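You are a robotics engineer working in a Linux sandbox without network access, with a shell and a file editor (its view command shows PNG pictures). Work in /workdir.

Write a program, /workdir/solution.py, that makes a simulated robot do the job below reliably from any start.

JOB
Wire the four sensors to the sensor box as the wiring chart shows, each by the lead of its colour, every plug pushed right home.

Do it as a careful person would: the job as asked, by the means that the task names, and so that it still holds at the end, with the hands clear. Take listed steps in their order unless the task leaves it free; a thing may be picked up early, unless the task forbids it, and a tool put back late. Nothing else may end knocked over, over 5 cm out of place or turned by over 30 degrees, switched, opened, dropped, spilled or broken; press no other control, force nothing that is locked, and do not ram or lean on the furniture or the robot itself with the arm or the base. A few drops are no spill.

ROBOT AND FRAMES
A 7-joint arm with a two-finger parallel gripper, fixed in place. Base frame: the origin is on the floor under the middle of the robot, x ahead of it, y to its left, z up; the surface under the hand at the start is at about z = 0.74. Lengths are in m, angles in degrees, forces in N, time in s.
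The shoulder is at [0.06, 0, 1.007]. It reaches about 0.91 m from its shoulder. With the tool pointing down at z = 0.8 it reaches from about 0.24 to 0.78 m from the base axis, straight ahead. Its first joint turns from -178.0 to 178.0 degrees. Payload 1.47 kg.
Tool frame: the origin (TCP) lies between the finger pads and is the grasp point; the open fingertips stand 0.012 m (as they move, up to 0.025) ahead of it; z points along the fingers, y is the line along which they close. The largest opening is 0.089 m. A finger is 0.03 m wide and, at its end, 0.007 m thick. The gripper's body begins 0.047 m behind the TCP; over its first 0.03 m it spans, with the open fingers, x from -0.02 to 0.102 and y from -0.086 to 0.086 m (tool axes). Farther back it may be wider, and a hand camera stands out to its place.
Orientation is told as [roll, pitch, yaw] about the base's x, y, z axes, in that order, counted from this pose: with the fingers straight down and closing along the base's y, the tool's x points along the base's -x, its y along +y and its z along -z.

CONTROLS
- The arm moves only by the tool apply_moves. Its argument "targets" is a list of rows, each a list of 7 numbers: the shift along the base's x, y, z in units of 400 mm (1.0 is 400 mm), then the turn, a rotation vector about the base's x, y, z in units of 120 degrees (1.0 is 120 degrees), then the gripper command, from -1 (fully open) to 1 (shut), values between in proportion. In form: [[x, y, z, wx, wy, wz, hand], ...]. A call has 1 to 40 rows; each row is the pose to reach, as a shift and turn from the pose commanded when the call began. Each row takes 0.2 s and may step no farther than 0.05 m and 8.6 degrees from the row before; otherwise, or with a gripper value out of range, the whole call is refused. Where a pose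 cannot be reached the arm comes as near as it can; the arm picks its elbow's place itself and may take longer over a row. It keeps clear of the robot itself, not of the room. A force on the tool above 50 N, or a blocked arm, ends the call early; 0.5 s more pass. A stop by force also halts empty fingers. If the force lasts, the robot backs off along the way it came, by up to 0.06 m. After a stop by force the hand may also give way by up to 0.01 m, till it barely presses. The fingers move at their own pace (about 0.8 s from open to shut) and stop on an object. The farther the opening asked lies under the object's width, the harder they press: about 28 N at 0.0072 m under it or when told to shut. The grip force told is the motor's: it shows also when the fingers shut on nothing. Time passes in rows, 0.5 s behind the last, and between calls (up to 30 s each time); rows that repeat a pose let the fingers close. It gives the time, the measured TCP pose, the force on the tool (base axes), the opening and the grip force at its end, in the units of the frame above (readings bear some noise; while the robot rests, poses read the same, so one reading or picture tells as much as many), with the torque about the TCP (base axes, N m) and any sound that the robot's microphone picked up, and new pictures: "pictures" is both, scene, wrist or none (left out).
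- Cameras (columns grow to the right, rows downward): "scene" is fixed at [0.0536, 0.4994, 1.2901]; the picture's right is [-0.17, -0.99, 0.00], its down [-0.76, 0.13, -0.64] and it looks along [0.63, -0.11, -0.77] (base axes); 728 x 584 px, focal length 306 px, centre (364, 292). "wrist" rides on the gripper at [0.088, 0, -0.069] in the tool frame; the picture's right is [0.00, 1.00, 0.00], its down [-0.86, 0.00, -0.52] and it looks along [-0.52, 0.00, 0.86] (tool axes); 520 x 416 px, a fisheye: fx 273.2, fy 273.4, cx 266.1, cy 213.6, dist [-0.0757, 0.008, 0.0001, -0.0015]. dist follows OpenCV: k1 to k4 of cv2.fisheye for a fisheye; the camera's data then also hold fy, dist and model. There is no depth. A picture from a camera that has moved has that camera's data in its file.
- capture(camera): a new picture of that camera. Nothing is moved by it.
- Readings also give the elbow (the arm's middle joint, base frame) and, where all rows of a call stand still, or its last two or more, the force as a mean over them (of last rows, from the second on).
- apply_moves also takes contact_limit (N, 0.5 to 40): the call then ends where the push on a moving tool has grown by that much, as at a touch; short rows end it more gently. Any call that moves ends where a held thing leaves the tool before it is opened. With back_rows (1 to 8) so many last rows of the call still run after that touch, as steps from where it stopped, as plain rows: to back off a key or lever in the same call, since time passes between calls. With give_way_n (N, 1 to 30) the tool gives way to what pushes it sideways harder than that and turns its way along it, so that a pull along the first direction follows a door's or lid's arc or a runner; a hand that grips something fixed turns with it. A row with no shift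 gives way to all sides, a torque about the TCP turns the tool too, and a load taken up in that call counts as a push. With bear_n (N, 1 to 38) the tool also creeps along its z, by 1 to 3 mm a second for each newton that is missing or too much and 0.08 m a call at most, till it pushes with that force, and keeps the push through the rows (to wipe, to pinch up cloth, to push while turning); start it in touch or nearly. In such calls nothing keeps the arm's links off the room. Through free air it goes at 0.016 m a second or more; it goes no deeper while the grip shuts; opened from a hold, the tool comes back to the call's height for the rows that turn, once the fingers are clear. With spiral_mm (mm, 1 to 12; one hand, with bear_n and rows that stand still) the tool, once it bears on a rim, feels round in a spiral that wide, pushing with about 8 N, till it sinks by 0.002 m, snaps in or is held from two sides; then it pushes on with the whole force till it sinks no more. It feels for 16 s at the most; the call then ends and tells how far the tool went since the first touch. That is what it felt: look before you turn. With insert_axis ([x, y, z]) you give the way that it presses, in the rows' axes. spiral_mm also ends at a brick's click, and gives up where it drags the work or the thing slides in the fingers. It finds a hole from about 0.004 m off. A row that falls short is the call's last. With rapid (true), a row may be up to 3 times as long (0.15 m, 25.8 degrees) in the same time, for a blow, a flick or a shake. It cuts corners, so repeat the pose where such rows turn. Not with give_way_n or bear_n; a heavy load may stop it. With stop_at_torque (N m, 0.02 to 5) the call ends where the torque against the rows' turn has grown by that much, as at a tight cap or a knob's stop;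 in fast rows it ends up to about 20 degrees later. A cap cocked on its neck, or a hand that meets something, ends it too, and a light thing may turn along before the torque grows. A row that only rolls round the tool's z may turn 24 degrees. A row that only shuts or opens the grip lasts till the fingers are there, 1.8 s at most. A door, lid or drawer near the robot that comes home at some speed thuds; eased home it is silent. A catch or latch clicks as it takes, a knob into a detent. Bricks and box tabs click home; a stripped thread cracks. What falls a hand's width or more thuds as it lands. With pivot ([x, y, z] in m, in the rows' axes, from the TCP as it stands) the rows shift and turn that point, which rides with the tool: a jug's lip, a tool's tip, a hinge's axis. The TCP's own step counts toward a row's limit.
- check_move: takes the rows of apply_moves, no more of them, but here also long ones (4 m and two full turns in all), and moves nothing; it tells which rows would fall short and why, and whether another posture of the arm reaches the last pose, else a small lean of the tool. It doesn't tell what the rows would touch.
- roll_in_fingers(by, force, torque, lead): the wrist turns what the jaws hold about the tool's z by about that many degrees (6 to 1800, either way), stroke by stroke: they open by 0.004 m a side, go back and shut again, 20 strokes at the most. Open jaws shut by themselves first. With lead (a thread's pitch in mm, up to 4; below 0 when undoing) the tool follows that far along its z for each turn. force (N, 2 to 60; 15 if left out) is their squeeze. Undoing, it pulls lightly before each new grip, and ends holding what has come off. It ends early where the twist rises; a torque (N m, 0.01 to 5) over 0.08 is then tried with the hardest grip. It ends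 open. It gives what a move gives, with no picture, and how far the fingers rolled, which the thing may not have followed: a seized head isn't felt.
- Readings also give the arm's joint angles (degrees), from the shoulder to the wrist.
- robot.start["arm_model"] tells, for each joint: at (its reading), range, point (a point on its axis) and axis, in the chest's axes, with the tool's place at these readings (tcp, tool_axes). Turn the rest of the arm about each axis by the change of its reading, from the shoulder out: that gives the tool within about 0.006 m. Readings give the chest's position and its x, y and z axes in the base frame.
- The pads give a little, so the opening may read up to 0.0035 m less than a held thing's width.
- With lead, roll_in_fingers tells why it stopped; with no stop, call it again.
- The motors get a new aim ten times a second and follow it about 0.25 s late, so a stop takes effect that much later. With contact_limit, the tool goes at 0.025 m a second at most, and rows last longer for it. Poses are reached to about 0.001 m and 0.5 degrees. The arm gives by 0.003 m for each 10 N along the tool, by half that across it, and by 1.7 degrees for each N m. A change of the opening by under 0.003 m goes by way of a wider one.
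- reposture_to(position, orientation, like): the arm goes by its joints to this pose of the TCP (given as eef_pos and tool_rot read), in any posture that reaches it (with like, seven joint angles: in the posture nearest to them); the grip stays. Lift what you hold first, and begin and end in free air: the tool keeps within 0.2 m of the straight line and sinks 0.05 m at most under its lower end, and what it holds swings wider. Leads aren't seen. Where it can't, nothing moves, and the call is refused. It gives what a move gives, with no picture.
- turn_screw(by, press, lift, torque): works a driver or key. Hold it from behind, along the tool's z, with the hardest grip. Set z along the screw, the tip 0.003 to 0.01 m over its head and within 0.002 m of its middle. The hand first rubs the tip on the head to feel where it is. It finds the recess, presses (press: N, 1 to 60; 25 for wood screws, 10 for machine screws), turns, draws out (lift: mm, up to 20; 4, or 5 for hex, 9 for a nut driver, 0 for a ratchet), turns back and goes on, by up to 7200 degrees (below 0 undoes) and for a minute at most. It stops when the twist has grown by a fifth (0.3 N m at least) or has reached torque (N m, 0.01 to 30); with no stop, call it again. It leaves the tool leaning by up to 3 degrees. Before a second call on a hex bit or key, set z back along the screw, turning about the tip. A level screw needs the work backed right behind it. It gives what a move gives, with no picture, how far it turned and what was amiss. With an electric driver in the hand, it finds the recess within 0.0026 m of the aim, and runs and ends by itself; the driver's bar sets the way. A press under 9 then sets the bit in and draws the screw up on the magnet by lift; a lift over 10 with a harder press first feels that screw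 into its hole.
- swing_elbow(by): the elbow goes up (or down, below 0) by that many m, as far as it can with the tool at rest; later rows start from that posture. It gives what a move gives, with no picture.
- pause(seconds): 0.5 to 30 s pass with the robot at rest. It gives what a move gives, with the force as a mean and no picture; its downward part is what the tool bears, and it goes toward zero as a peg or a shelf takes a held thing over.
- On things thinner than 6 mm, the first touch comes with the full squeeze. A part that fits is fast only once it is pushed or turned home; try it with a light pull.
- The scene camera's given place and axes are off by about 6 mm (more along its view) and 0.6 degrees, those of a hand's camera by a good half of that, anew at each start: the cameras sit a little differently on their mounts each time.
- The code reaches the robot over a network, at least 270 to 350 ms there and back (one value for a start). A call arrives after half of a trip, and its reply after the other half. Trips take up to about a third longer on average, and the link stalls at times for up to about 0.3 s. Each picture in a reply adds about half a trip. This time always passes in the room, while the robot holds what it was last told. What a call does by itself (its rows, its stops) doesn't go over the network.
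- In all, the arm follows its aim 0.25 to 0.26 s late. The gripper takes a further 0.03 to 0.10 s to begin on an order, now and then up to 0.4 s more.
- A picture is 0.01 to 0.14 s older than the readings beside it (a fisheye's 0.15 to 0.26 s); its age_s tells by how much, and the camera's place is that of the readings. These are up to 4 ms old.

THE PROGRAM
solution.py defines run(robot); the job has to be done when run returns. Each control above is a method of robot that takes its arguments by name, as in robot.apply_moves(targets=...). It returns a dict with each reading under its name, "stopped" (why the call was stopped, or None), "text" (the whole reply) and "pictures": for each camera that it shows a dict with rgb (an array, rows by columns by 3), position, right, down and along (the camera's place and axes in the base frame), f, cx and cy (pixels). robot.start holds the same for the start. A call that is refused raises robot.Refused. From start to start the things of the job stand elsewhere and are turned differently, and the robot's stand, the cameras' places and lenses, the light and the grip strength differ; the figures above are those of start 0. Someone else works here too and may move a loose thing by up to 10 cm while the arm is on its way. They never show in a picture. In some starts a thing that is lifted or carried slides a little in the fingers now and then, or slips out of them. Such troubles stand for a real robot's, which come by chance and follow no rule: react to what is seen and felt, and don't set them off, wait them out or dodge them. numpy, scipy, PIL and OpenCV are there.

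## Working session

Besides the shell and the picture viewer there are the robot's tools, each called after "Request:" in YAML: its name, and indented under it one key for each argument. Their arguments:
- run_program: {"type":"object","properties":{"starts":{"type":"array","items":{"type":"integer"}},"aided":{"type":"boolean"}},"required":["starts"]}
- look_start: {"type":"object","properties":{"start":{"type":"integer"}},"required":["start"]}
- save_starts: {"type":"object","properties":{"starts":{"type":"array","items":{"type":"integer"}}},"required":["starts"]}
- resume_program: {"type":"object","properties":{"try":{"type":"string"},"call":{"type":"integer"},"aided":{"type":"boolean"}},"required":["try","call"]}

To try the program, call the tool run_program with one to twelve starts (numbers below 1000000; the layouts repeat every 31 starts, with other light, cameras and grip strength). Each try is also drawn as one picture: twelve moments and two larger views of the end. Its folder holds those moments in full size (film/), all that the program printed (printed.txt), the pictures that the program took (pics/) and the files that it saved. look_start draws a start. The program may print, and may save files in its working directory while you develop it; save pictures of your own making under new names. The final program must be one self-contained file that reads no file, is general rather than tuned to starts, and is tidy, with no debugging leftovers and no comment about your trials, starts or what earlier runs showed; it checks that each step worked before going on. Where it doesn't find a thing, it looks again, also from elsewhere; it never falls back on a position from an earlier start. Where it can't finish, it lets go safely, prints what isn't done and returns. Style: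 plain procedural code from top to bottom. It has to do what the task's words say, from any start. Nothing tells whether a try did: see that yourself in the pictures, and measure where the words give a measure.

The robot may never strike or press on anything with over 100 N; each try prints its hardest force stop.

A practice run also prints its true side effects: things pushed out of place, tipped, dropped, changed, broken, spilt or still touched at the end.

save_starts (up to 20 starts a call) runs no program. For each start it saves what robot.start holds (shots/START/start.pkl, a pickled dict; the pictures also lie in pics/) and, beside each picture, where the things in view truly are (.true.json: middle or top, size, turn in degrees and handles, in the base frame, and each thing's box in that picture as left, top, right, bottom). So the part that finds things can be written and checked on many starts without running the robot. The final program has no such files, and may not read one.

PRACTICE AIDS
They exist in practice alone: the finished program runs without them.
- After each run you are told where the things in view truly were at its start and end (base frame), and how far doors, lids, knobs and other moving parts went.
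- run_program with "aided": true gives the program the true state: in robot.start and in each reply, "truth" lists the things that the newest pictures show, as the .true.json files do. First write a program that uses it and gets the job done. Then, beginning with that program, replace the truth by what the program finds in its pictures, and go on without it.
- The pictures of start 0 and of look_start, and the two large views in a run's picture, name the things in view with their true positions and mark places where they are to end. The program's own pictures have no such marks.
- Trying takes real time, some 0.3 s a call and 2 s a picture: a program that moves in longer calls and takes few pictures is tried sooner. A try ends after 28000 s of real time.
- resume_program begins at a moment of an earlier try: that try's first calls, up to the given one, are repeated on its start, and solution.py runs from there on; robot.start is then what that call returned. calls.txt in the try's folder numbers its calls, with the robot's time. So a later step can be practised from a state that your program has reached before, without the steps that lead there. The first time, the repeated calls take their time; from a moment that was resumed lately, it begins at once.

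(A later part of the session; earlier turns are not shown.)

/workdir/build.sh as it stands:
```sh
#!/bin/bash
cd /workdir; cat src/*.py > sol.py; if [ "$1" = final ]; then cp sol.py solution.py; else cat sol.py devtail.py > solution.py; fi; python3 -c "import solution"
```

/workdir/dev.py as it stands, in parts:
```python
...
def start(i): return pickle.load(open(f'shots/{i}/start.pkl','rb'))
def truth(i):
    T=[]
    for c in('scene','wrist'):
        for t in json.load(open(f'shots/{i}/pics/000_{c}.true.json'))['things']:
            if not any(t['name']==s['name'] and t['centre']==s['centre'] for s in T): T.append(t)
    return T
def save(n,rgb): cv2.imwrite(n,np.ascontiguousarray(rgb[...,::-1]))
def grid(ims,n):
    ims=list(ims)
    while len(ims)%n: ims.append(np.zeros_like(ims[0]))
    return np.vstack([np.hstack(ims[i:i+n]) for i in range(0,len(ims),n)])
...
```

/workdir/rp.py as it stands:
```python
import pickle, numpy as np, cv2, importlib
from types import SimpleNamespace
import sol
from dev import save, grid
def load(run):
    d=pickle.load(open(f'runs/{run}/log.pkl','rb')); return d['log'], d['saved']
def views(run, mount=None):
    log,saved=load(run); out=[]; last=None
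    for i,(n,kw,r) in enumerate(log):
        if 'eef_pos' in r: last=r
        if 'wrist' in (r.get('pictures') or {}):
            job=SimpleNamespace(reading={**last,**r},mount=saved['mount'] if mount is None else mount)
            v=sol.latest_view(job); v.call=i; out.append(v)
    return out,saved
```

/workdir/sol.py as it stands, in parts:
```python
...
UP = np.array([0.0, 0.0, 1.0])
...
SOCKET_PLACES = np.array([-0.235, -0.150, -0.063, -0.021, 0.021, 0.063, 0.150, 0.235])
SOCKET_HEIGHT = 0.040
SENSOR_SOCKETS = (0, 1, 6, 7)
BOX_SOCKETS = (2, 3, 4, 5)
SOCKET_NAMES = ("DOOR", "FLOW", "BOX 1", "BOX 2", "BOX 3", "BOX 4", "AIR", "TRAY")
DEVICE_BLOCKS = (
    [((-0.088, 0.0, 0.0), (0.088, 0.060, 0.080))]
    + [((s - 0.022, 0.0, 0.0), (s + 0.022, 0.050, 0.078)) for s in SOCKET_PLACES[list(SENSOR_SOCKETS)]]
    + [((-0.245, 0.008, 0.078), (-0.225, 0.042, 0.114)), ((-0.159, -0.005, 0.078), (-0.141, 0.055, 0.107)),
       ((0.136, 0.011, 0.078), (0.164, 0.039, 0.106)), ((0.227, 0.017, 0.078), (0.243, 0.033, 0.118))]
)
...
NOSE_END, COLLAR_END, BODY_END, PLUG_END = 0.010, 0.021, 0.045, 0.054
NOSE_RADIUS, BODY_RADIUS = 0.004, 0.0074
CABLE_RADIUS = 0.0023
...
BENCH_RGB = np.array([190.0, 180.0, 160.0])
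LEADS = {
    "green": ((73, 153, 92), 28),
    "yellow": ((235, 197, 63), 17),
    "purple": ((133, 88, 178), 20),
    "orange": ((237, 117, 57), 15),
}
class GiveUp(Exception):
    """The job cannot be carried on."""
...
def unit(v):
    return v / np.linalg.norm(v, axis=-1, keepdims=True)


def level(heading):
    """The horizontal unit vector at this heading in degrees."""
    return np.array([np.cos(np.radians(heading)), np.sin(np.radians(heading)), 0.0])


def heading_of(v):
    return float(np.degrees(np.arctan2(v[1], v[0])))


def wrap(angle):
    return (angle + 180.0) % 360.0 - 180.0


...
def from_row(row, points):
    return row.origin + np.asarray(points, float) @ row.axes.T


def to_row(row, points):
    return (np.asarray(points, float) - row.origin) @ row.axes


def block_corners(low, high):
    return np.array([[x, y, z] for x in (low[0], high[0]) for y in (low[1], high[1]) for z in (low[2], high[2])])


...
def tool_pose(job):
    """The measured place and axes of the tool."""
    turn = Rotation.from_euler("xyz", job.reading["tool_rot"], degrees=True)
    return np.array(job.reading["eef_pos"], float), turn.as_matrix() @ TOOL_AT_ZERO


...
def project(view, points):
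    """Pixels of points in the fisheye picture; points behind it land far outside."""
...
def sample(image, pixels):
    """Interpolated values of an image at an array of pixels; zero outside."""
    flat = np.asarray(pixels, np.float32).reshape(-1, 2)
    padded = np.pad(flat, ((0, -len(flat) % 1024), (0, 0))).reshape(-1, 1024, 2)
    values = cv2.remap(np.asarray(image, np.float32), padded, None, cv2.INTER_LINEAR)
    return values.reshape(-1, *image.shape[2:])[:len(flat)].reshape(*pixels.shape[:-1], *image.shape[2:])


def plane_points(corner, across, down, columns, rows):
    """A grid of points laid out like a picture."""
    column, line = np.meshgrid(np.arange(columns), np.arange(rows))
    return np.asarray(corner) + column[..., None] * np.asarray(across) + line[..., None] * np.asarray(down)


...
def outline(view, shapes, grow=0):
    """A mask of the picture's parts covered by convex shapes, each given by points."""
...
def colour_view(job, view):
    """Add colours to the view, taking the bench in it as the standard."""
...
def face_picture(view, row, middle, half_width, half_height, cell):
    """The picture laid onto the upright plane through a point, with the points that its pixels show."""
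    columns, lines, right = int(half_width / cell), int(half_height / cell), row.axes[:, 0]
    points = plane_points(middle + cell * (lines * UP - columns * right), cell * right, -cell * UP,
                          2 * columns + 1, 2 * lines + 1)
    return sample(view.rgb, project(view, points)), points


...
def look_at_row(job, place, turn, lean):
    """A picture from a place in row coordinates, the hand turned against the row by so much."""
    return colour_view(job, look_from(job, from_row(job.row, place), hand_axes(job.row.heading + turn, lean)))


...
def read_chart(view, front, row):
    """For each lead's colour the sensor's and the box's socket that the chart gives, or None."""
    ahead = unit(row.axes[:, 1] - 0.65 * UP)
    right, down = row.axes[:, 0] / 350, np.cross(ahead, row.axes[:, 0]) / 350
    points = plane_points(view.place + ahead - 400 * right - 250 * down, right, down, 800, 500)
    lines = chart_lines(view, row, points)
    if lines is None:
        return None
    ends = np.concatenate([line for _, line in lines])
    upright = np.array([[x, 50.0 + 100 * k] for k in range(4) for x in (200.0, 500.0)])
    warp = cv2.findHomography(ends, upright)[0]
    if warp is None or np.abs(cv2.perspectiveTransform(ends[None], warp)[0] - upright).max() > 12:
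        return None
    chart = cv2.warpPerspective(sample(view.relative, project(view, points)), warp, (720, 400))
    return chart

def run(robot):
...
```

View /workdir/v/a.png

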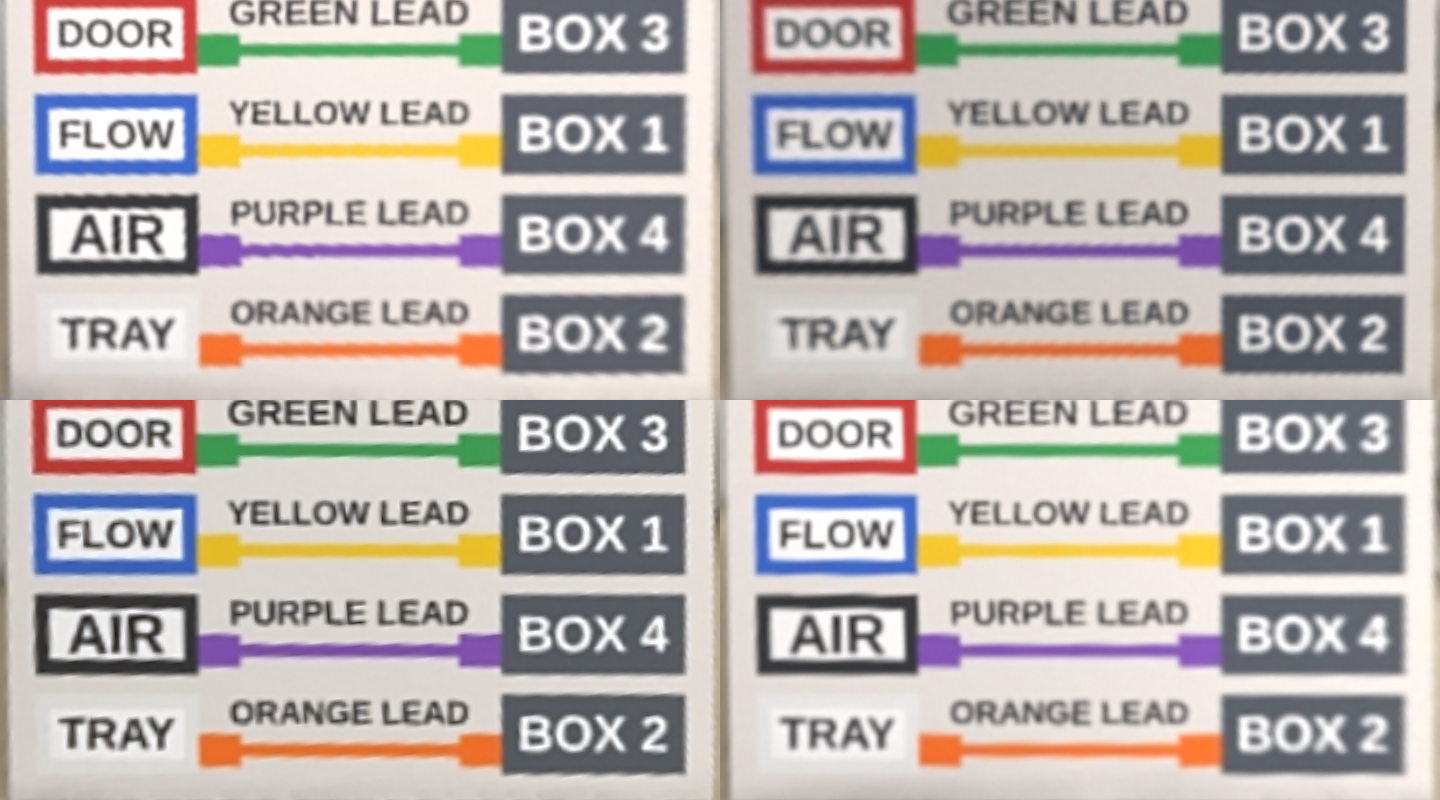

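```bash
cd /workdir && python3 - <<'EOF'
s=open('src/45_chart.py').read()
s=s.replace("[[x, 50.0 + 100 * k]","[[x, 60.0 + 100 * k]")
s=s.replace('''    return chart
''','''    frames = np.array([np.median(chart[76 + 100 * k:81 + 100 * k, 50:180], axis=(0, 1)) for k in range(4)])
    unlike = np.linalg.norm(frames[:, None] - np.array(SENSOR_COLOURS) / BENCH_RGB, axis=-1)
    labels = [-face_picture(front, row, from_row(row, [SOCKET_PLACES[socket], 0, NUMBER_HEIGHT]), 0.006, 0.008,
                            0.00035)[0].mean(-1) for socket in BOX_SOCKETS]
    alike = np.array([[cv2.matchTemplate(chart[12 + 100 * k:76 + 100 * k, 628:682].mean(-1), label,
                                         cv2.TM_CCOEFF_NORMED).max() for label in labels] for k in range(4)])
    sensors, numbers = linear_sum_assignment(unlike)[1], linear_sum_assignment(-alike)[1]
    if alike[range(4), numbers].min() < 0.6:
        return None
    print(alike.round(2)[range(4), numbers], np.sort(alike,1)[:,-2].round(2), unlike.round(2)[range(4), sensors], np.sort(unlike,1)[:,1].round(2))
    return {colour: (SENSOR_SOCKETS[sensor], BOX_SOCKETS[number])
            for (colour, _), sensor, number in zip(lines, sensors, numbers)}


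def find_wiring(job, front):
    """Read the chart, from further places if need be."""
    for place, turn, lean in (((0, -0.09, 0.36), 0, 64), ((0, -0.13, 0.36), 0, 68), ((-0.08, -0.08, 0.35), -10, 60),
                              ((0.08, -0.08, 0.35), 10, 60), ((0, -0.05, 0.33), 0, 62)):
        wiring = read_chart(look_at_row(job, place, turn, lean), front, job.row)
        if wiring is not None:
            return wiring
    raise GiveUp("the wiring chart could not be read")
''')
open('src/45_chart.py','w').write(s)
s=open('src/10_head.py').read()
s=s.replace('''SOCKET_HEIGHT = 0.040
''','''SOCKET_HEIGHT = 0.040
NUMBER_HEIGHT = 0.066
''').replace('''BOX_SOCKETS = (2''','''SENSOR_COLOURS = ((205, 60, 55), (65, 105, 205), (50, 50, 52), (232, 228, 225))
BOX_SOCKETS = (2''')
open('src/10_head.py','w').write(s)
EOF
./build.sh; cat > t.py <<'EOF'
from rp import *
from sol import *
for s in (0,15,10,20):
    V,sv=views(f'008_start{s}'); row=sv['row']
    job=SimpleNamespace(row=row,bench_rgb=None)
    for v in V[2:]: colour_view(job,v)
    print(read_chart(V[-3],V[2],row))
EOF
python3 t.py; sed -i '/print(alike/d' src/45_chart.py; python3 - <<'EOF'
import pickle
d=pickle.load(open('/workdir/runs/004_start0/log.pkl','rb'))
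print(len(d)); 
for i,r in enumerate(d): print(i, r.get('eef_pos'), r.get('tool_rot'), r.get('gripper_width'), list((r.get('pictures') or {}).keys()))
EOF
```

```text
[0.94 0.94 0.95 0.91] [0.77 0.71 0.58 0.74] [0.05 0.01 0.07 0.07] [0.82 1.   0.78 1.06]
{'green': (0, 4), 'yellow': (1, 2), 'purple': (6, 5), 'orange': (7, 3)}
[0.96 0.96 0.97 0.91] [0.75 0.7  0.6  0.75] [0.2  0.23 0.03 0.21] [0.62 0.78 0.84 0.95]
{'green': (0, 4), 'yellow': (1, 2), 'purple': (6, 5), 'orange': (7, 3)}
[0.96 0.94 0.95 0.88] [0.72 0.63 0.58 0.76] [0.12 0.15 0.01 0.13] [0.7  0.86 0.81 1.02]
{'green': (0, 4), 'yellow': (1, 2), 'purple': (6, 5), 'orange': (7, 3)}
[0.94 0.94 0.94 0.9 ] [0.75 0.73 0.6  0.76] [0.05 0.05 0.06 0.04] [0.79 0.96 0.79 1.08]
{'green': (0, 4), 'yellow': (1, 2), 'purple': (6, 5), 'orange': (7, 3)}
16
0 [0.3517, 0.3369, 1.0108] [0.0, 40.1, -134.9] 0.0888 []
1 [0.351, 0.3355, 1.0106] [0.0, 40.1, -134.9] 0.0888 ['wrist']
2 [0.3867, 0.3711, 0.8279] [-0.4, 54.5, -135.4] 0.0888 ['wrist']
3 [0.3018, 0.5131, 0.7982] [0.3, 50.2, -134.6] 0.0888 ['wrist']
4 [0.2708, 0.5154, 0.8029] [-0.1, 35.2, 179.5] 0.0888 ['wrist']
5 [0.4148, 0.4, 0.7984] [0.5, 49.8, -134.7] 0.0888 ['wrist']
6 [0.5281, 0.286, 0.7984] [0.1, 50.2, -134.7] 0.0888 ['wrist']
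7 [0.5304, 0.257, 0.8031] [-0.1, 35.0, -90.0] 0.0888 ['wrist']
8 [0.4032, 0.3886, 0.7949] [-0.1, 20.0, -135.1] 0.0888 ['wrist']
9 [0.4387, 0.3898, 0.8275] [0.1, 19.8, -27.1] 0.0317 ['scene', 'wrist']
10 [0.4445, 0.3851, 0.7792] [-0.1, 19.9, -26.8] 0.0317 ['scene', 'wrist']
11 [0.4458, 0.3855, 0.7686] [0.0, 19.9, -26.8] 0.0317 ['wrist']
12 [0.4456, 0.3853, 0.7704] [-0.2, 20.4, -27.3] 0.0317 []
13 [0.4455, 0.3852, 0.7705] [0.0, 19.9, -27.3] 0.0152 ['scene', 'wrist']
14 [0.4457, 0.3852, 0.8106] [0.1, 19.9, -26.8] 0.0152 ['scene', 'wrist']
15 [0.3821, 0.4527, 0.7901] [0.2, 20.2, -134.7] 0.0148 ['scene', 'wrist']
```

```bash
cd /workdir && cat > t.py <<'EOF'
import pickle, cv2, numpy as np
from dev import *
ims=[]
for run in ('004','005','006'):
    d=pickle.load(open(f'/workdir/runs/{run}_start0/log.pkl','rb'))
    for i,r in enumerate(d):
        if 'wrist' in (r.get('pictures') or {}) and r.get('gripper_width',1)<0.04:
            im=r['pictures']['wrist']['rgb'][110:310,186:346]; im=cv2.resize(im,None,fx=2,fy=2,interpolation=cv2.INTER_CUBIC)
            cv2.putText(im,f"{run} {i}",(5,20),0,0.6,(255,255,0),2); ims.append(im)
print(len(ims))
save('v/a.png',grid(ims[:15],5))
EOF
python3 t.py
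```

```text
11
```

View /workdir/v/a.png

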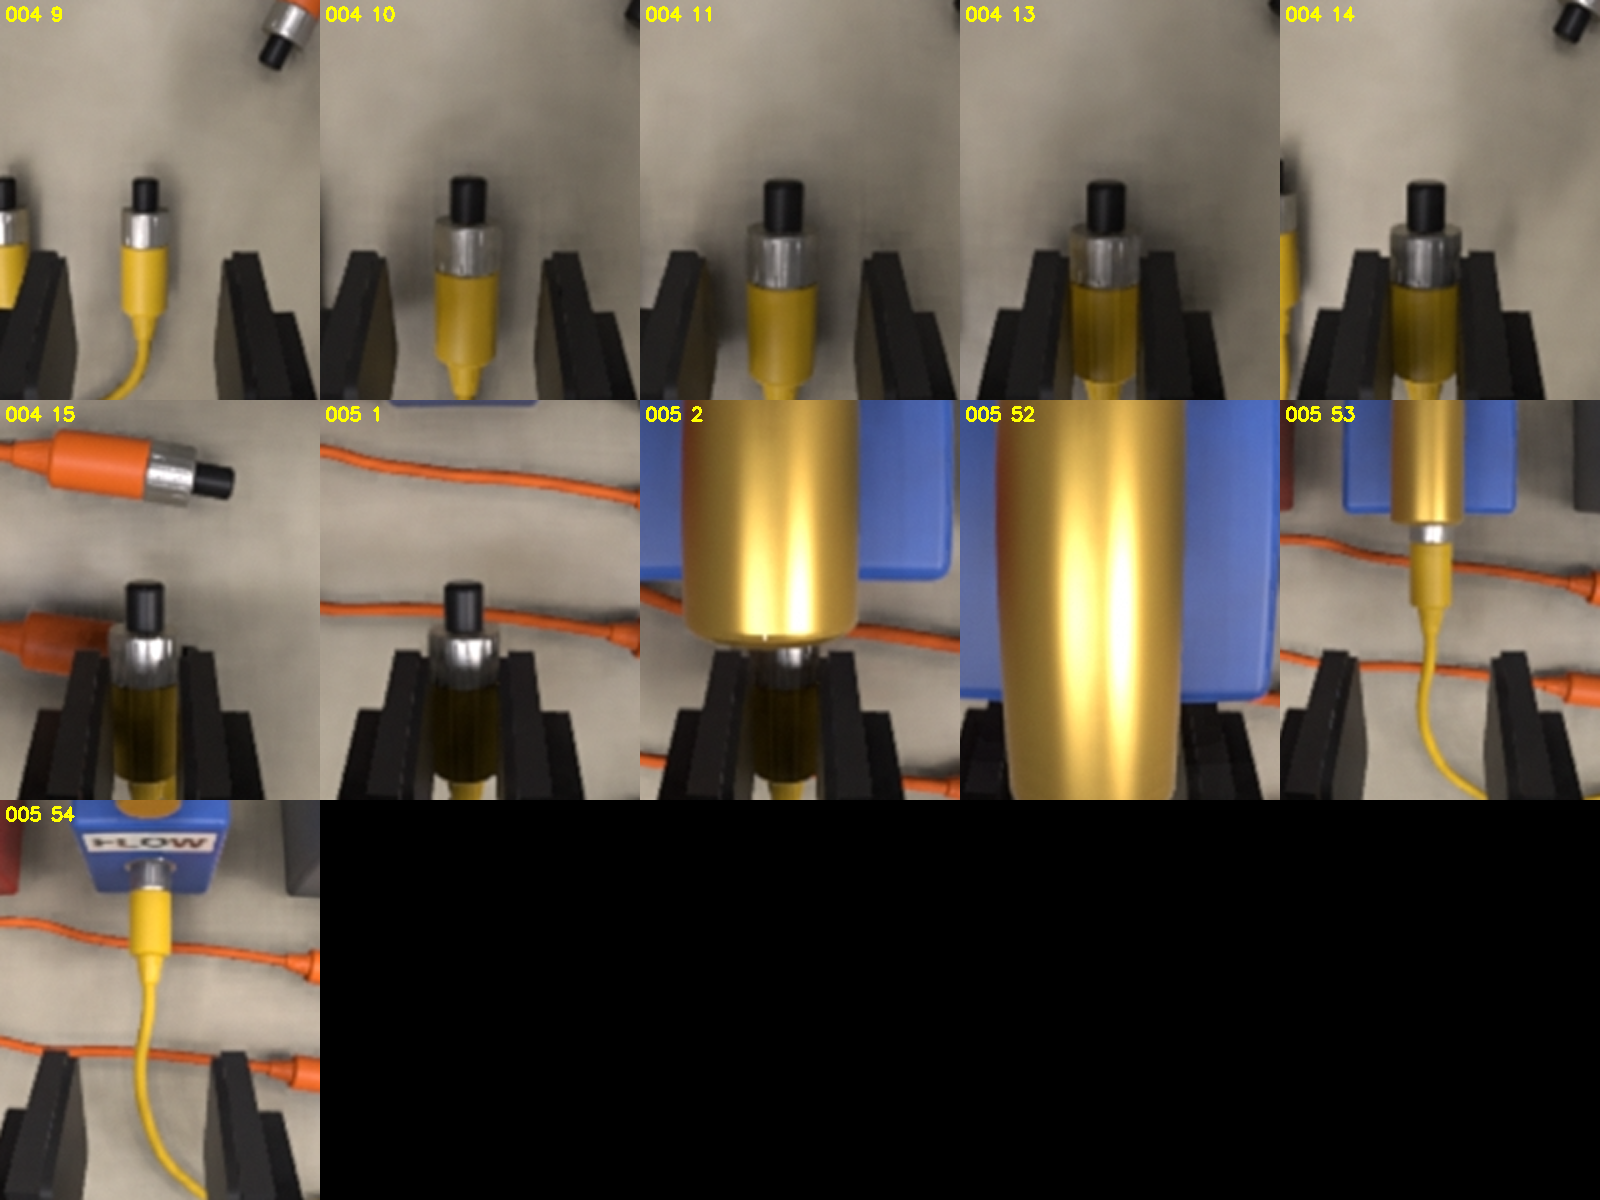

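```bash
cd /workdir && cat > src/50_plugs.py <<'EOF'


# ------------------------------------------------------------ seeing plugs

def plug_shape(tip, axis, spare=0.0):
    """Points whose hull holds a plug."""
    side = unit(np.cross(axis, UP))
    angles = np.arange(8)[:, None] * np.pi / 4
    ring = (BODY_RADIUS + 0.001 + spare) * (np.cos(angles) * side + np.sin(angles) * np.cross(side, axis))
    return np.concatenate([tip + spare * axis + ring, tip - (PLUG_END + spare) * axis + ring])


def seated_tip(job, socket):
    return job.sockets[socket] + SEATED_DEPTH * job.row.axes[:, 1]


def mark_free(job, view):
    """Note in the view which pixels can show a loose plug."""
    shapes = [from_row(job.row, block_corners(*block)) for block in DEVICE_BLOCKS]
    shapes += [plug_shape(seated_tip(job, socket), job.row.axes[:, 1]) for socket in job.plugged]
    view.free = view.seen & ~outline(view, shapes)
    return view


def plug_likeness(view, colour, middles, axes):
    """How well plugs with these body middles and axes match the picture, and whether they lie in sight."""
    sides = unit(np.cross(axes, UP))

    def probe(image, alongs, acrosses):
        spots = np.array([(a, b) for a in alongs for b in acrosses]) / 1000
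        points = middles[:, None] + spots[:, :1] * axes[:, None] + spots[:, 1:] * sides[:, None]
        return sample(image, project(view, points)).mean(-1)

    shown = np.minimum(view.shows[colour] / 0.7, 1) * view.free
    dark = np.clip((0.62 - view.bright) / 0.3, 0, 1) * (view.strength < 0.25) * view.free
    flanks = np.minimum(probe(shown, (-8, 0, 8), (-14,)), probe(shown, (-8, 0, 8), (14,)))
    score = (0.7 * probe(shown, (-9, -4, 0, 4, 9), (-5, 0, 5)) + 0.3 * probe(dark, (26, 28, 30), (-1.5, 1.5))
             - 0.4 * probe(shown, (17, 20), (-4, 0, 4)) - 0.5 * flanks)
    return score, probe(view.free, (-9, 0, 9, 28), (0,)) > 0.7


def plug_guesses(job, view, colour):
    """Body middles and axes of what looks like a plug lying on the bench."""
    cell = 0.002
    grid = plane_points(from_row(job.row, [-0.36, 0.03, BODY_RADIUS]), cell * job.row.axes[:, 0],
                        -cell * job.row.axes[:, 1], 380, 180)
    thick = cv2.blur(np.minimum(sample(view.shows[colour] * view.free, project(view, grid)) / 0.7, 1), (5, 5))
    spots = grid[thick > max(0.65, np.sort(thick, axis=None)[-900])]
    if len(spots) == 0:
        return []
    ways = np.array([level(heading) for heading in range(0, 360, 10)])
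    middles, axes = np.repeat(spots, len(ways), axis=0), np.tile(ways, (len(spots), 1))
    score, guesses = plug_likeness(view, colour, middles, axes)[0], []
    while score.max() > 0.5 and len(guesses) < 4:
        best = score.argmax()
        guesses.append((middles[best], axes[best]))
        score[np.linalg.norm(middles - middles[best], axis=1) < 0.012] = 0
    return guesses


def likeness_in_views(views, colour, middles, axes):
    """The mean match over the views that have the plugs in sight."""
    scores, in_sight = zip(*(plug_likeness(view, colour, middles, axes) for view in views))
    return (np.sum(np.multiply(scores, in_sight), 0) + 0.1) / (np.sum(in_sight, 0) + 0.2)


def plug_outline(view, tip, axis):
    """Points on a plug's outline, the outward directions there, and which of them belong to the dark nose."""
    sight = view.place - tip
    side = unit(np.cross(axis, sight))
    top = np.cross(side, axis)
    rim = top if sight @ axis < 0 else -top
    edges = [(tip - back * axis + sign * BODY_RADIUS * side, sign * side, False)
             for back in np.linspace(COLLAR_END + 0.003, BODY_END - 0.003, 6) for sign in (-1, 1)]
    edges += [(tip - COLLAR_END * axis + BODY_RADIUS * (np.cos(a) * top + np.sin(a) * side), axis, False)
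              for a in (-0.6, -0.3, 0, 0.3, 0.6)]
    edges += [(tip - back * axis + sign * NOSE_RADIUS * side, sign * side, True)
              for back in (0.002, 0.0035, 0.005, 0.0065) for sign in (-1, 1)]
    edges += [(tip + NOSE_RADIUS * (np.cos(a) * rim + np.sin(a) * side), axis, True) for a in (-0.4, 0, 0.4)]
    return tuple(np.array(part) for part in zip(*edges))


def find_edges(view, colour, tip, axis, reach):
    """Pixels where the picture has the outline's edges, their normals, and which were found."""
    points, outward, of_nose = plug_outline(view, tip, axis)
    pixels = project(view, points)
    normals = project(view, points + 0.001 * outward) - pixels
    reach = max(reach * 1000 * np.linalg.norm(normals, axis=1).max(), 1.5)
    offsets, normals = np.arange(-reach - 1.25, reach + 1.3, 0.25), unit(normals + 1e-9)
    lines = pixels[:, None] + offsets[:, None] * normals[:, None]
    profile = np.where(of_nose[:, None], -sample(np.minimum(view.bright, 0.8), lines), sample(view.shows[colour], lines))
    fall = ndimage.gaussian_filter1d(profile[:, :-8] - profile[:, 8:], 1.5, axis=1, mode="nearest")
    peak, each = fall[:, 1:-1].argmax(1) + 1, np.arange(len(fall))
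    before, at, after = fall[each, peak - 1], fall[each, peak], fall[each, peak + 1]
    between = np.clip(0.5 * (after - before) / np.maximum(2 * at - before - after, 1e-6), -1, 1)
    found = (at > 0.12) & (at >= np.maximum(before, after)) & (sample(view.free, lines).min(1) > 0.5)
    return pixels + (offsets[peak + 4] + 0.25 * between)[:, None] * normals, normals, found


def fit_plug(views, colour, tip, axis, reaches=(0.004, 0.002, 0.0015)):
    """The plug whose outline fits the views best, starting from this tip and axis."""
    first = np.array([*(tip - BODY_MIDDLE * axis), np.radians(heading_of(axis)), np.arcsin(axis[2])])

    def unpack(x):
        way = np.cos(x[4]) * level(np.degrees(x[3])) + np.sin(x[4]) * UP
        return x[:3] + BODY_MIDDLE * way, way

    def errors(x):
        misses = [(((project(view, plug_outline(view, *unpack(x))[0]) - pixels) * normals).sum(1))[found]
                  for view, (pixels, normals, found) in zip(views, edges)]
        return np.concatenate([*misses, (x - first) * [30, 30, 150, 1, 4]])

    x = first
    for reach in reaches:
        edges = [find_edges(view, colour, *unpack(x), reach) for view in views]
        x = least_squares(errors, x, loss="soft_l1", f_scale=0.4, x_scale=[0.001, 0.001, 0.001, 0.03, 0.03],
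                          max_nfev=8).x
    tip, axis = unpack(x)
    score = likeness_in_views(views, colour, x[None, :3], axis[None])[0]
    return SimpleNamespace(colour=colour, tip=tip, axis=axis, middle=x[:3], score=score)


def find_plugs(job, views, colour):
    """The loose plugs of a lead that the views show."""
    starts = []
    for view in views:
        for middle, axis in plug_guesses(job, view, colour):
            sight = (view.place - middle) / (view.place - middle)[2]
            middles = np.repeat(middle + np.arange(0, 0.031, 0.002)[:, None] * sight, 5, axis=0)
            axes = np.tile(unit(axis + np.outer([0, -0.25, 0.25, -0.55, 0.55], UP)), (16, 1))
            scores = likeness_in_views(views, colour, middles, axes) - 0.05 * np.abs(axes[:, 2])
            starts.append((scores.max(), middles[scores.argmax()], axes[scores.argmax()]))
    plugs = []
    for score, middle, axis in sorted(starts, key=lambda start: -start[0]):
        if score > 0.45 and all(np.linalg.norm(middle - plug.middle) > 0.012 for plug in plugs):
            plugs.append(fit_plug(views, colour, middle + BODY_MIDDLE * axis, axis))
    loose = 2 - list(job.plugged.values()).count(colour)
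    return [plug for plug in sorted(plugs, key=lambda plug: -plug.score) if plug.score > 0.55][:loose]
EOF
python3 - <<'EOF'
s=open('/workdir/src/10_head.py').read()
s=s.replace('''NOSE_RADIUS, BODY''','''BODY_MIDDLE = 0.033
SEATED_DEPTH = 0.010
NOSE_RADIUS, BODY''')
open('/workdir/src/10_head.py','w').write(s)
EOF
./build.sh; cat > t.py <<'EOF'
from rp import *
from sol import *
from dev import truth
import time
for s in (0,15,10,20):
    V,sv=views(f'008_start{s}'); row=sv['row']
    job=SimpleNamespace(row=row,bench_rgb=None,sockets=sv['sockets'],plugged={})
    for v in V[2:]: mark_free(job,colour_view(job,v))
    T=[t for t in truth(s) if 'plug' in t['name']]
    t0=time.time()
    for c in LEADS:
        for p in find_plugs(job,V[-2:],c):
            cen=p.tip-0.027*p.axis
            e=min((cen-np.array(t['centre']) for t in T),key=np.linalg.norm)
            print(s,c,(to_row(row,cen)*1000).round(1),round(wrap(heading_of(p.axis)-row.heading)),round(np.degrees(p.axis[2]),1),round(p.score,2),(e*1000).round(1))
    print(time.time()-t0)
EOF
python3 t.py
```

```text
0 green [119.5 -61.6   8.1] 109 0.6 0.9 [ 0.4 -0.3  1.7]
0 green [ 136.8 -103.8    7.9] 112 2.0 0.89 [-0.2 -0.4  1.6]
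0 yellow [  24.7 -100.3    8. ] 107 -2.8 0.89 [ 0.  -0.6  1.6]
0 yellow [  38.3 -144.     8. ] 107 -2.0 0.89 [ 0.7 -0.2  1.7]
0 purple [ -89.7 -159.5    7.9] -71 -6.0 0.92 [0.2 0.4 1.6]
0 purple [ -74.8 -202.9    7.4] -71 -1.6 0.92 [0.1 0.2 1.1]
0 orange [-66.7 -33.7   7.9] -97 -5.9 0.92 [-0.5  0.1  1.6]
0 orange [-74.4 -78.8   6.9] -98 -3.6 0.91 [0.2 0.6 0.5]
1.6442055702209473
15 green [ 81.5 -76.    8. ] 104 -0.5 0.91 [ 0.2 -0.1  1.4]
15 green [ 69.7 -31.9   8.1] 105 -0.0 0.9 [ 0.1 -0.6  1.5]
15 yellow [ 149.7 -182.     8.4] 119 -1.8 0.91 [ 0.4 -0.3  1.8]
15 yellow [ 126.9 -142.1    8.8] 119 -3.2 0.91 [0.6 0.  1.3]
15 purple [ -70.  -193.8    7.6] -77 -4.3 0.93 [-0.2  0.7  1.1]
15 purple [ -80.5 -149.1    7.6] -76 -8.0 0.92 [-0.1  0.7  1.1]
15 orange [-97.4 -39.5   6.8] -63 -1.3 0.9 [0.6 0.2 0.3]
15 orange [-77.5 -81.    7.1] -63 -2.6 0.9 [ 0.3 -0.2  0.6]
1.658339500427246
10 green [ 54.6 -33.3   8. ] 79 0.1 0.92 [0.6 0.5 2. ]
10 green [ 46.2 -78.5   8. ] 79 -2.8 0.91 [ 0.7 -0.5  2. ]
10 yellow [ 123.1 -168.7    7.4] 89 3.0 0.88 [0.1 0.3 1.4]
10 yellow [ 122.4 -214.7    7.4] 88 2.6 0.87 [0.  0.3 1.4]
10 purple [   6.  -195.4    8. ] -117 -4.5 0.86 [0.5 1.3 2. ]
10 purple [  26.9 -154.5    7.8] -117 -4.2 0.86 [0.2 0.5 1.8]
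10 orange [-126.7  -87.7    6.5] -111 0.4 0.91 [1.  0.4 0.5]
10 orange [-110.6  -44.6    6.6] -111 -0.3 0.91 [0.9 0.4 0.6]
1.9260332584381104
20 green [148.6 -34.    6.5] 58 -0.2 0.92 [ 0.6  0.1 -0.3]
20 green [128.  -80.2   6.6] 67 -0.0 0.91 [ 0.4 -0.  -0.2]
20 yellow [ 155.7 -150.7    8.4] 113 -6.4 0.9 [0.2 0.5 0.6]
20 yellow [ 170.1 -198.3    6.7] 116 0.3 0.9 [-0.2 -0.4 -1.1]
20 purple [-114.5 -197.6    8.9] -90 -7.9 0.92 [-0.2  1.1  1.1]
20 purple [-118.9 -162.     7.9] -100 -4.3 0.88 [-0.2  0.4  0.1]
20 orange [-16.6 -96.7   6.6] -75 -3.6 0.86 [-0.7  0.4 -0.2]
20 orange [  -3.7 -141.1    6.9] -72 -3.7 0.86 [-0.9  0.8  0. ]
1.6719682216644287
```

```bash
cd /workdir && cat > t.py <<'EOF'
from rp import *
from sol import *
_,sv=load('008_start0'); row=sv['row']; S=sv['sockets'][1]
print((to_row(row,sv['sockets'])*1000).round(2))
for run in ('005','006'):
    d=pickle.load(open(f'/workdir/runs/{run}_start0/log.pkl','rb'))
    for i,r in enumerate(d):
        if 'eef_pos' not in r: continue
        p,a=tool_pose(SimpleNamespace(reading=r)); tip=p+a@[0.0251,0.0003,0.0335]
        if np.linalg.norm(tip-S)<0.02: print(run,i,((tip-S)@row.axes*1000).round(1),(np.array(r['ft_force'])@row.axes).round(1),r.get('heard',''),(r['stopped'] or '')[:30])
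print(d[-1].keys()); print([ (j['range']) for j in load('008_start0')[0][0][2]['arm_model']['joints']] if 'joints' in load('008_start0')[0][0][2]['arm_model'] else load('008_start0')[0][0][2]['arm_model'])
EOF
python3 t.py | cut -c1-400
```

```text
[[-2.3513e+02 -1.0000e-02  3.9910e+01]
 [-1.5009e+02 -2.0000e-02  3.9870e+01]
 [-6.2810e+01  1.3000e-01  3.9800e+01]
 [-2.0980e+01 -6.0000e-02  4.0110e+01]
 [ 2.0970e+01  9.0000e-02  3.9930e+01]
 [ 6.3160e+01 -1.4000e-01  4.0230e+01]
 [ 1.4995e+02 -6.0000e-02  4.0100e+01]
 [ 2.3495e+02  7.0000e-02  4.0050e+01]]
005 2 [-0.  -5.5  1.4] [-0.   0.7 -0.5]  
005 3 [ 0.4 -4.1  1.2] [ 0.  -0.6 -0.6]  
005 4 [ 0.5 -2.5  1.1] [0.2 0.1 0.7]  
005 5 [ 0.  -2.   0.8] [0.4 0.9 0.1]  
005 6 [-0.  -0.8  1. ] [ 0.3 -0.3 -0.7]  
005 7 [0.3 0.5 0.7] [-0.6 -0.3 -1.3]  
005 8 [0.3 0.5 0.7] [-0.2 -0.4 -0.5]  
005 9 [0.1 1.3 1. ] [-1.  -1.4 -0.2]  
005 10 [0.1 2.  0.9] [-0.4 -2.9  0.2]  
005 11 [0.2 2.6 0.8] [ 0.3 -4.   0.6]  
005 12 [0.1 3.2 0.6] [-0.4 -3.3  1.2]  
005 13 [-0.2  3.9  0.8] [-0.3 -4.7  2. ]  
005 14 [-0.2  4.3  0.8] [ 0.6 -6.5  1.5]  
005 15 [-0.1  4.8  0.1] [ 0.1 -7.4  2.1]  
005 16 [-0.   5.1 -0.5] [ 0.1 -9.3  0.3]  
005 17 [-0.1  5.2 -0.7] [ 0.5 -9.7  1.3]  
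005 18 [-0.1  5.6 -1.2] [  0.9 -11.    1.6]  
005 19 [ 0.1  6.1 -1.5] [  0.9 -13.1   1.7]  
005 20 [-0.   8.3 -1.6] [  0.6 -10.3   0.7]  
005 21 [-0.   9.6 -1.6] [  0.3 -10.    0.6] snap 
005 22 [ 0.  10.1 -1.6] [  0.8 -10.5   0.9]  
005 23 [-0.  10.1 -1.6] [  0.6 -11.7   1.6]  
005 24 [-0.1 10.2 -1.6] [  0.9 -15.9   1.9]  
005 25 [ 0.  10.1 -1.8] [  1.3 -16.2   3.8]  
005 26 [-0.1 10.4 -1.8] [  1.7 -19.5   4. ]  
005 27 [-0.1 10.4 -1.8] [  1.4 -18.2   3.5]  
005 28 [-0.2 10.4 -1.7] [  1.2 -13.6   2.2]  
005 29 [-0.1 10.4 -1.6] [ 0.5 -9.8  1.8]  
005 30 [-0.1 10.4 -1.6] [  1.5 -11.2   1.6]  
005 31 [-0.2 10.4 -1.5] [ 1.3 -7.6  0.1]  
005 32 [-0.1 10.4 -1.3] [ 0.4 -6.  -0.5]  
005 33 [-0.  10.4 -1.1] [ 0.3 -3.1 -3.1]  
005 34 [-0.  10.4 -1.1] [-0.2 -2.8 -1.9]  
005 35 [-0.2 10.2 -0.5] [-0.2 -0.2 -3.9]  
005 36 [-0.2 10.3 -0.2] [-0.7  2.8 -2.3]  
005 37 [ 0.2 10.3  0.6] [-1.6  4.7 -4.3]  
005 38 [ 0.2 10.2  0.7] [-1.3  2.4 -1.1]  
005 39 [ 0.2 10.2  0.6] [-0.1 -0.6 -0.6]  
005 40 [ 0.2 10.2  0.4] [-0.1 -4.1  1.2]  
005 41 [ 0.2 10.2  0.4] [ 0.6 -3.4  1.4]  
005 42 [ 0.2 10.3 -0.1] [ 0.4 -7.1 -0.7]  
005 43 [ 0.2 10.3 -0.2] [ 1.4 -8.6  1.6]  
005 44 [ 0.  10.5 -0.6] [-0.4 -9.1  1.3]  
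005 45 [ 0.  10.6 -1. ] [  0.5 -10.5   2.5]  
005 46 [ 0.  10.5 -1.1] [  1.1 -14.9   4.3]  
005 47 [ 0.1 10.6 -1.3] [  1.6 -18.3   5.1]  
005 48 [ 0.  10.6 -1.4] [  0.6 -17.6   3.8]  
005 49 [ 0.1 10.7 -1.4] [  1.6 -19.8   4.5]  
005 50 [-0.1 10.8 -2. ] [  1.9 -23.3   6.7]  
005 51 [-0.  11.  -1.9] [  0.6 -14.2   2.8]  
005 52 [ 0.  10.9 -1.9] [-0.3 -0.6 -0.3]  
006 0 [ 0.7 -5.1  2.3] [ 0.2  0.1 -0.5]  
006 1 [ 0.3 -3.3  1.2] [0.2 0.1 0.1]  
006 2 [0.  3.9 0.5] [-0.4 -0.6 -1. ]  stopped in row 8: the force on
006 3 [-0.5 -6.3  0.5] [ 0.8  0.  -0.9]  
006 4 [ 0.4 -4.4  0.1] [ 1.1  0.4 -0.4]  
006 5 [ 0.6 -3.1 -0.6] [-0.7  0.3  0. ]  
006 6 [ 0.1  3.7 -1.1] [ 0.1 -4.6  1.6]  
006 7 [ 0.8 -3.9 -0.5] [ 0.4 -0.6  0.4]  
006 8 [ 0.4 -4.6  2.4] [ 0.  -0.4 -0.2]  
006 9 [ 0.2 -3.4  2.8] [0.4 0.3 0.1]  
006 10 [-0.6  0.4  1.3] [-0.6 -1.6 -0.4]  stopped in row 6: the force on
006 11 [ 0.6 -9.3  2.9] [-0.6  0.1 -0.9]  
006 12 [-0.6 -4.7 -1.3] [-0.4  0.1  1.2]  
006 13 [ 1.2 -3.4 -1.9] [ 1.1 -0.1 -0.4]  
006 14 [ 0.1  3.3 -2.4] [-1.2 -4.5  0.6]  
006 15 [ 0.9 -4.4 -2. ] [-0.6  0.6 -1. ]  
006 16 [ 0.8 -4.4  4.2] [0.7 0.1 0. ]  
006 17 [-0.3 -3.   3.1] [0.3 0.3 0.3]  
006 18 [-1.2  0.4  2.6] [-0.8 -1.2 -0.2]  stopped in row 6: the force on
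006 19 [-0.2 -9.5  3.4] [-0.1  0.4 -1.3]  
006 20 [ 0.2 -4.5 -2.9] [ 0.4  0.3 -0.4]  
006 21 [ 0.7 -3.3 -2.1] [ 0.4  0.4 -0.6]  
006 22 [ 0.   3.9 -2.3] [-0.2 -4.7  0. ]  
006 23 [ 0.5 -4.1 -1.9] [ 0.2 -0.1 -0.8]  
006 24 [ 0.8 -5.2  0.7] [ 0.1  0.6 -0.3]  
006 25 [ 1.2 -2.5  0.8] [ 0.7 -0.4 -0.5]  
006 26 [1.7 0.3 0.3] [ 0.6 -1.4  0.9]  stopped in row 5: the force on
006 27 [ 1.4 -9.6  0.6] [ 0.2  0.1 -0.5]  
006 28 [-1.  -4.3  0.7] [-0.6  0.5 -0.3]  
006 29 [-1.8 -3.7  0.5] [0.5 1.2 0.1]  
006 30 [-1.7  0.5  0.3] [-0.1 -1.6  0.3]  stopped in row 5: the force on
006 31 [-2.  -9.2  0.6] [-0.1 -0.7 -0.1]  
006 32 [ 1.6 -4.1  1.2] [-1.3  0.3  0. ]  
006 33 [ 2.7 -3.8  0.2] [-0.4  0.4  0.1]  
006 34 [ 2.8  0.4 -0.8] [ 0.8 -1.3 -0.4]  stopped in row 7: the force on
006 35 [ 2.5 -9.2 -1. ] [ 0.1 -0.2  0.5]  
006 36 [ 3.4 -4.8  0.2] [ 0.1 -0.1 -0.5]  
006 37 [ 3.  -2.5  1.4] [-0.2  0.4 -0.4]  
006 38 [3.3 0.3 0.8] [ 0.4 -0.7 -1.3]  stopped in row 6: the force on
006 39 [ 3.2 -9.6  1.5] [-0.8 -0.3  0. ]  
006 40 [ 0.6 -3.7  5.4] [ 0.3  0.6 -1.5]  
006 41 [-0.1 -3.5  5. ] [-0.1  0.4  0.2]  
006 42 [0.1 0.2 3.9] [0.6 0.1 0.7]  stopped in row 6: the force on
006 43 [ 0.6 -9.3  5.4] [-0.4  1.  -0.1]  
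006 44 [-0.4 -2.5  3.6] [-0.7  0.6  0.9]  
006 45 [ 0.3 10.4 -3.4] [ 0.7 -1.3  0.1] snap stopped in row 5: it sank and 
dict_keys(['stopped', 'text', 'time_s', 'eef_pos', 'tool_rot', 'ft_force', 'mean force', 'torque', 'gripper_width', 'finger_force', 'joint angles', 'elbow', "joints allow a turn about the tool's z of", 'the tool went since the first touch', 'chest position', 'chest axes', 'heard', 'stopped in row 5', 'pictures'])
{'at': [39.06, -5.01, -0.01, 109.59, -0.01, 75.41, -140.95], 'range': [[-175.0, 175.0], [-116.0, 118.0], [-175.0, 175.0], [-3.0, 181.0], [-175.0, 175.0], [-95.0, 178.0], [-175.0, 175.0]], 'point': [[0.06, 0.0, 0.0], [0.06, 0.0, 0.0], [0.0401, -0.0161, 0.2919], [0.0807, 0.0168, 0.2965], [0.3533, 0.2379, 0.2852], [0.3533, 0.2379, 0.2852], [0.4124, 0.2858, 0.1882]], 'axis': [[0.0, 0.0, 1.0], [-0.6301
```

```bash
cd /workdir && cat > t.py <<'EOF'
from rp import *
for s in (0,20):
    log,sv=load(f'008_start{s}')
    for n,kw,r in log: print(n[:6],r['time_s'],r['joint angles'],r['elbow'],r.get("joints allow a turn about the tool's z of"))
EOF
python3 t.py | cut -c1-200
```

```text
start 0.0 [39.1, -5.0, 0.0, 109.6, 0.0, 75.4, -141.0] [0.0828, 0.016, 1.3066] None
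repost 4.1 [41.9, -33.8, 3.3, 154.1, -5.9, 18.0, 10.6] [-0.0319, -0.0775, 1.2802] None
apply_ 6.4 [41.9, -33.8, 3.3, 154.1, -5.9, 18.1, 10.5] [-0.0319, -0.0775, 1.2802] [200.0, -230.0]
apply_ 9.9 [8.1, 31.9, 53.6, 154.2, 32.0, -55.0, -32.0] [0.2335, 0.0665, 1.2364] [270.0, -300.0]
apply_ 13.0 [42.6, 43.4, 47.0, 120.1, 70.6, -48.9, -56.7] [0.2027, 0.1802, 1.1928] [270.0, -330.0]
apply_ 15.3 [33.3, 47.7, 53.9, 100.3, 108.7, -48.5, -103.5] [0.2365, 0.1679, 1.1806] [320.0, -70.0]
apply_ 18.6 [52.8, 61.4, 45.6, 66.7, 123.1, -74.5, -62.2] [0.1953, 0.2391, 1.1148] [260.0, -120.0]
apply_ 21.8 [11.2, 40.4, 57.7, 113.1, 110.0, -39.6, -114.0] [0.2569, 0.0815, 1.2112] [340.0, -60.0]
apply_ 24.2 [-15.2, 83.4, 93.5, 101.5, 94.9, -74.8, -175.6] [0.3548, -0.0218, 1.0461] [360.0, 0.0]
apply_ 26.9 [-21.5, 80.6, 90.0, 104.8, 84.7, -70.7, -138.8] [0.3455, -0.0563, 1.0559] [320.0, -30.0]
apply_ 29.1 [-33.8, 86.5, 88.5, 133.5, 51.1, -63.4, -113.7] [0.3295, -0.117, 1.0275] [310.0, -270.0]
apply_ 33.9 [-10.3, 78.3, 102.2, 129.7, 44.0, -78.2, -98.0] [0.35, 0.0003, 1.0743] [300.0, -160.0]
apply_ 36.7 [5.5, 49.0, 100.0, 115.7, 105.9, -75.3, -98.0] [0.2707, 0.0729, 1.2048] [310.0, -80.0]
apply_ 39.5 [-34.7, 61.4, 110.7, 120.4, 106.3, -74.6, -131.1] [0.2927, -0.0992, 1.1621] [360.0, -40.0]
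start 0.0 [-37.7, -19.8, 18.2, 125.9, 6.4, 73.1, 157.6] [0.0284, 0.0444, 1.3004] None
repost 3.9 [30.7, -36.0, -0.9, 155.5, -9.3, 18.8, 11.1] [-0.0515, -0.0676, 1.2759] None
apply_ 6.2 [30.7, -35.9, -0.9, 155.6, -9.2, 18.5, 11.1] [-0.0515, -0.0676, 1.2759] [210.0, -230.0]
apply_ 9.6 [60.1, 29.7, -47.0, 150.7, -42.5, -55.5, 27.8] [0.1832, 0.1328, 1.2402] [310.0, -250.0]
apply_ 12.7 [83.5, 29.8, -37.4, 144.4, -20.4, -31.3, 32.8] [0.1121, 0.1783, 1.2396] [290.0, -300.0]
apply_ 15.0 [25.4, 19.5, 15.8, 134.6, -35.3, 5.6, 28.8] [0.184, 0.0766, 1.2685] [230.0, -230.0]
apply_ 18.3 [50.7, 18.6, 1.9, 125.4, -27.4, 33.3, 89.9] [0.1475, 0.1154, 1.2653] [150.0, -280.0]
apply_ 21.6 [-1.5, 21.9, 28.5, 134.4, -21.3, 6.2, -0.7] [0.2133, 0.0228, 1.2609] [240.0, -210.0]
apply_ 24.9 [-32.1, 47.2, 51.7, 100.6, -26.5, 50.5, -77.9] [0.282, -0.0928, 1.1821] [290.0, -110.0]
apply_ 28.2 [-21.9, 36.0, 34.9, 114.5, -18.3, 18.1, -24.2] [0.2652, -0.05, 1.2167] [250.0, -180.0]
apply_ 30.5 [-35.8, 43.5, 45.2, 129.6, -20.5, -14.2, -31.6] [0.2664, -0.1041, 1.1942] [340.0, -210.0]
apply_ 35.2 [-34.8, 19.9, 65.5, 140.6, -10.9, -29.9, -13.6] [0.1865, -0.0292, 1.2756] [320.0, -190.0]
apply_ 38.1 [-97.6, 28.5, 143.3, 147.2, -31.1, 33.8, 23.0] [0.0778, -0.1016, 1.282] [170.0, -220.0]
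apply_ 40.9 [-90.9, 29.6, 107.5, 132.8, -26.5, 36.8, -13.2] [0.1089, -0.1323, 1.2695] [220.0, -190.0]
```

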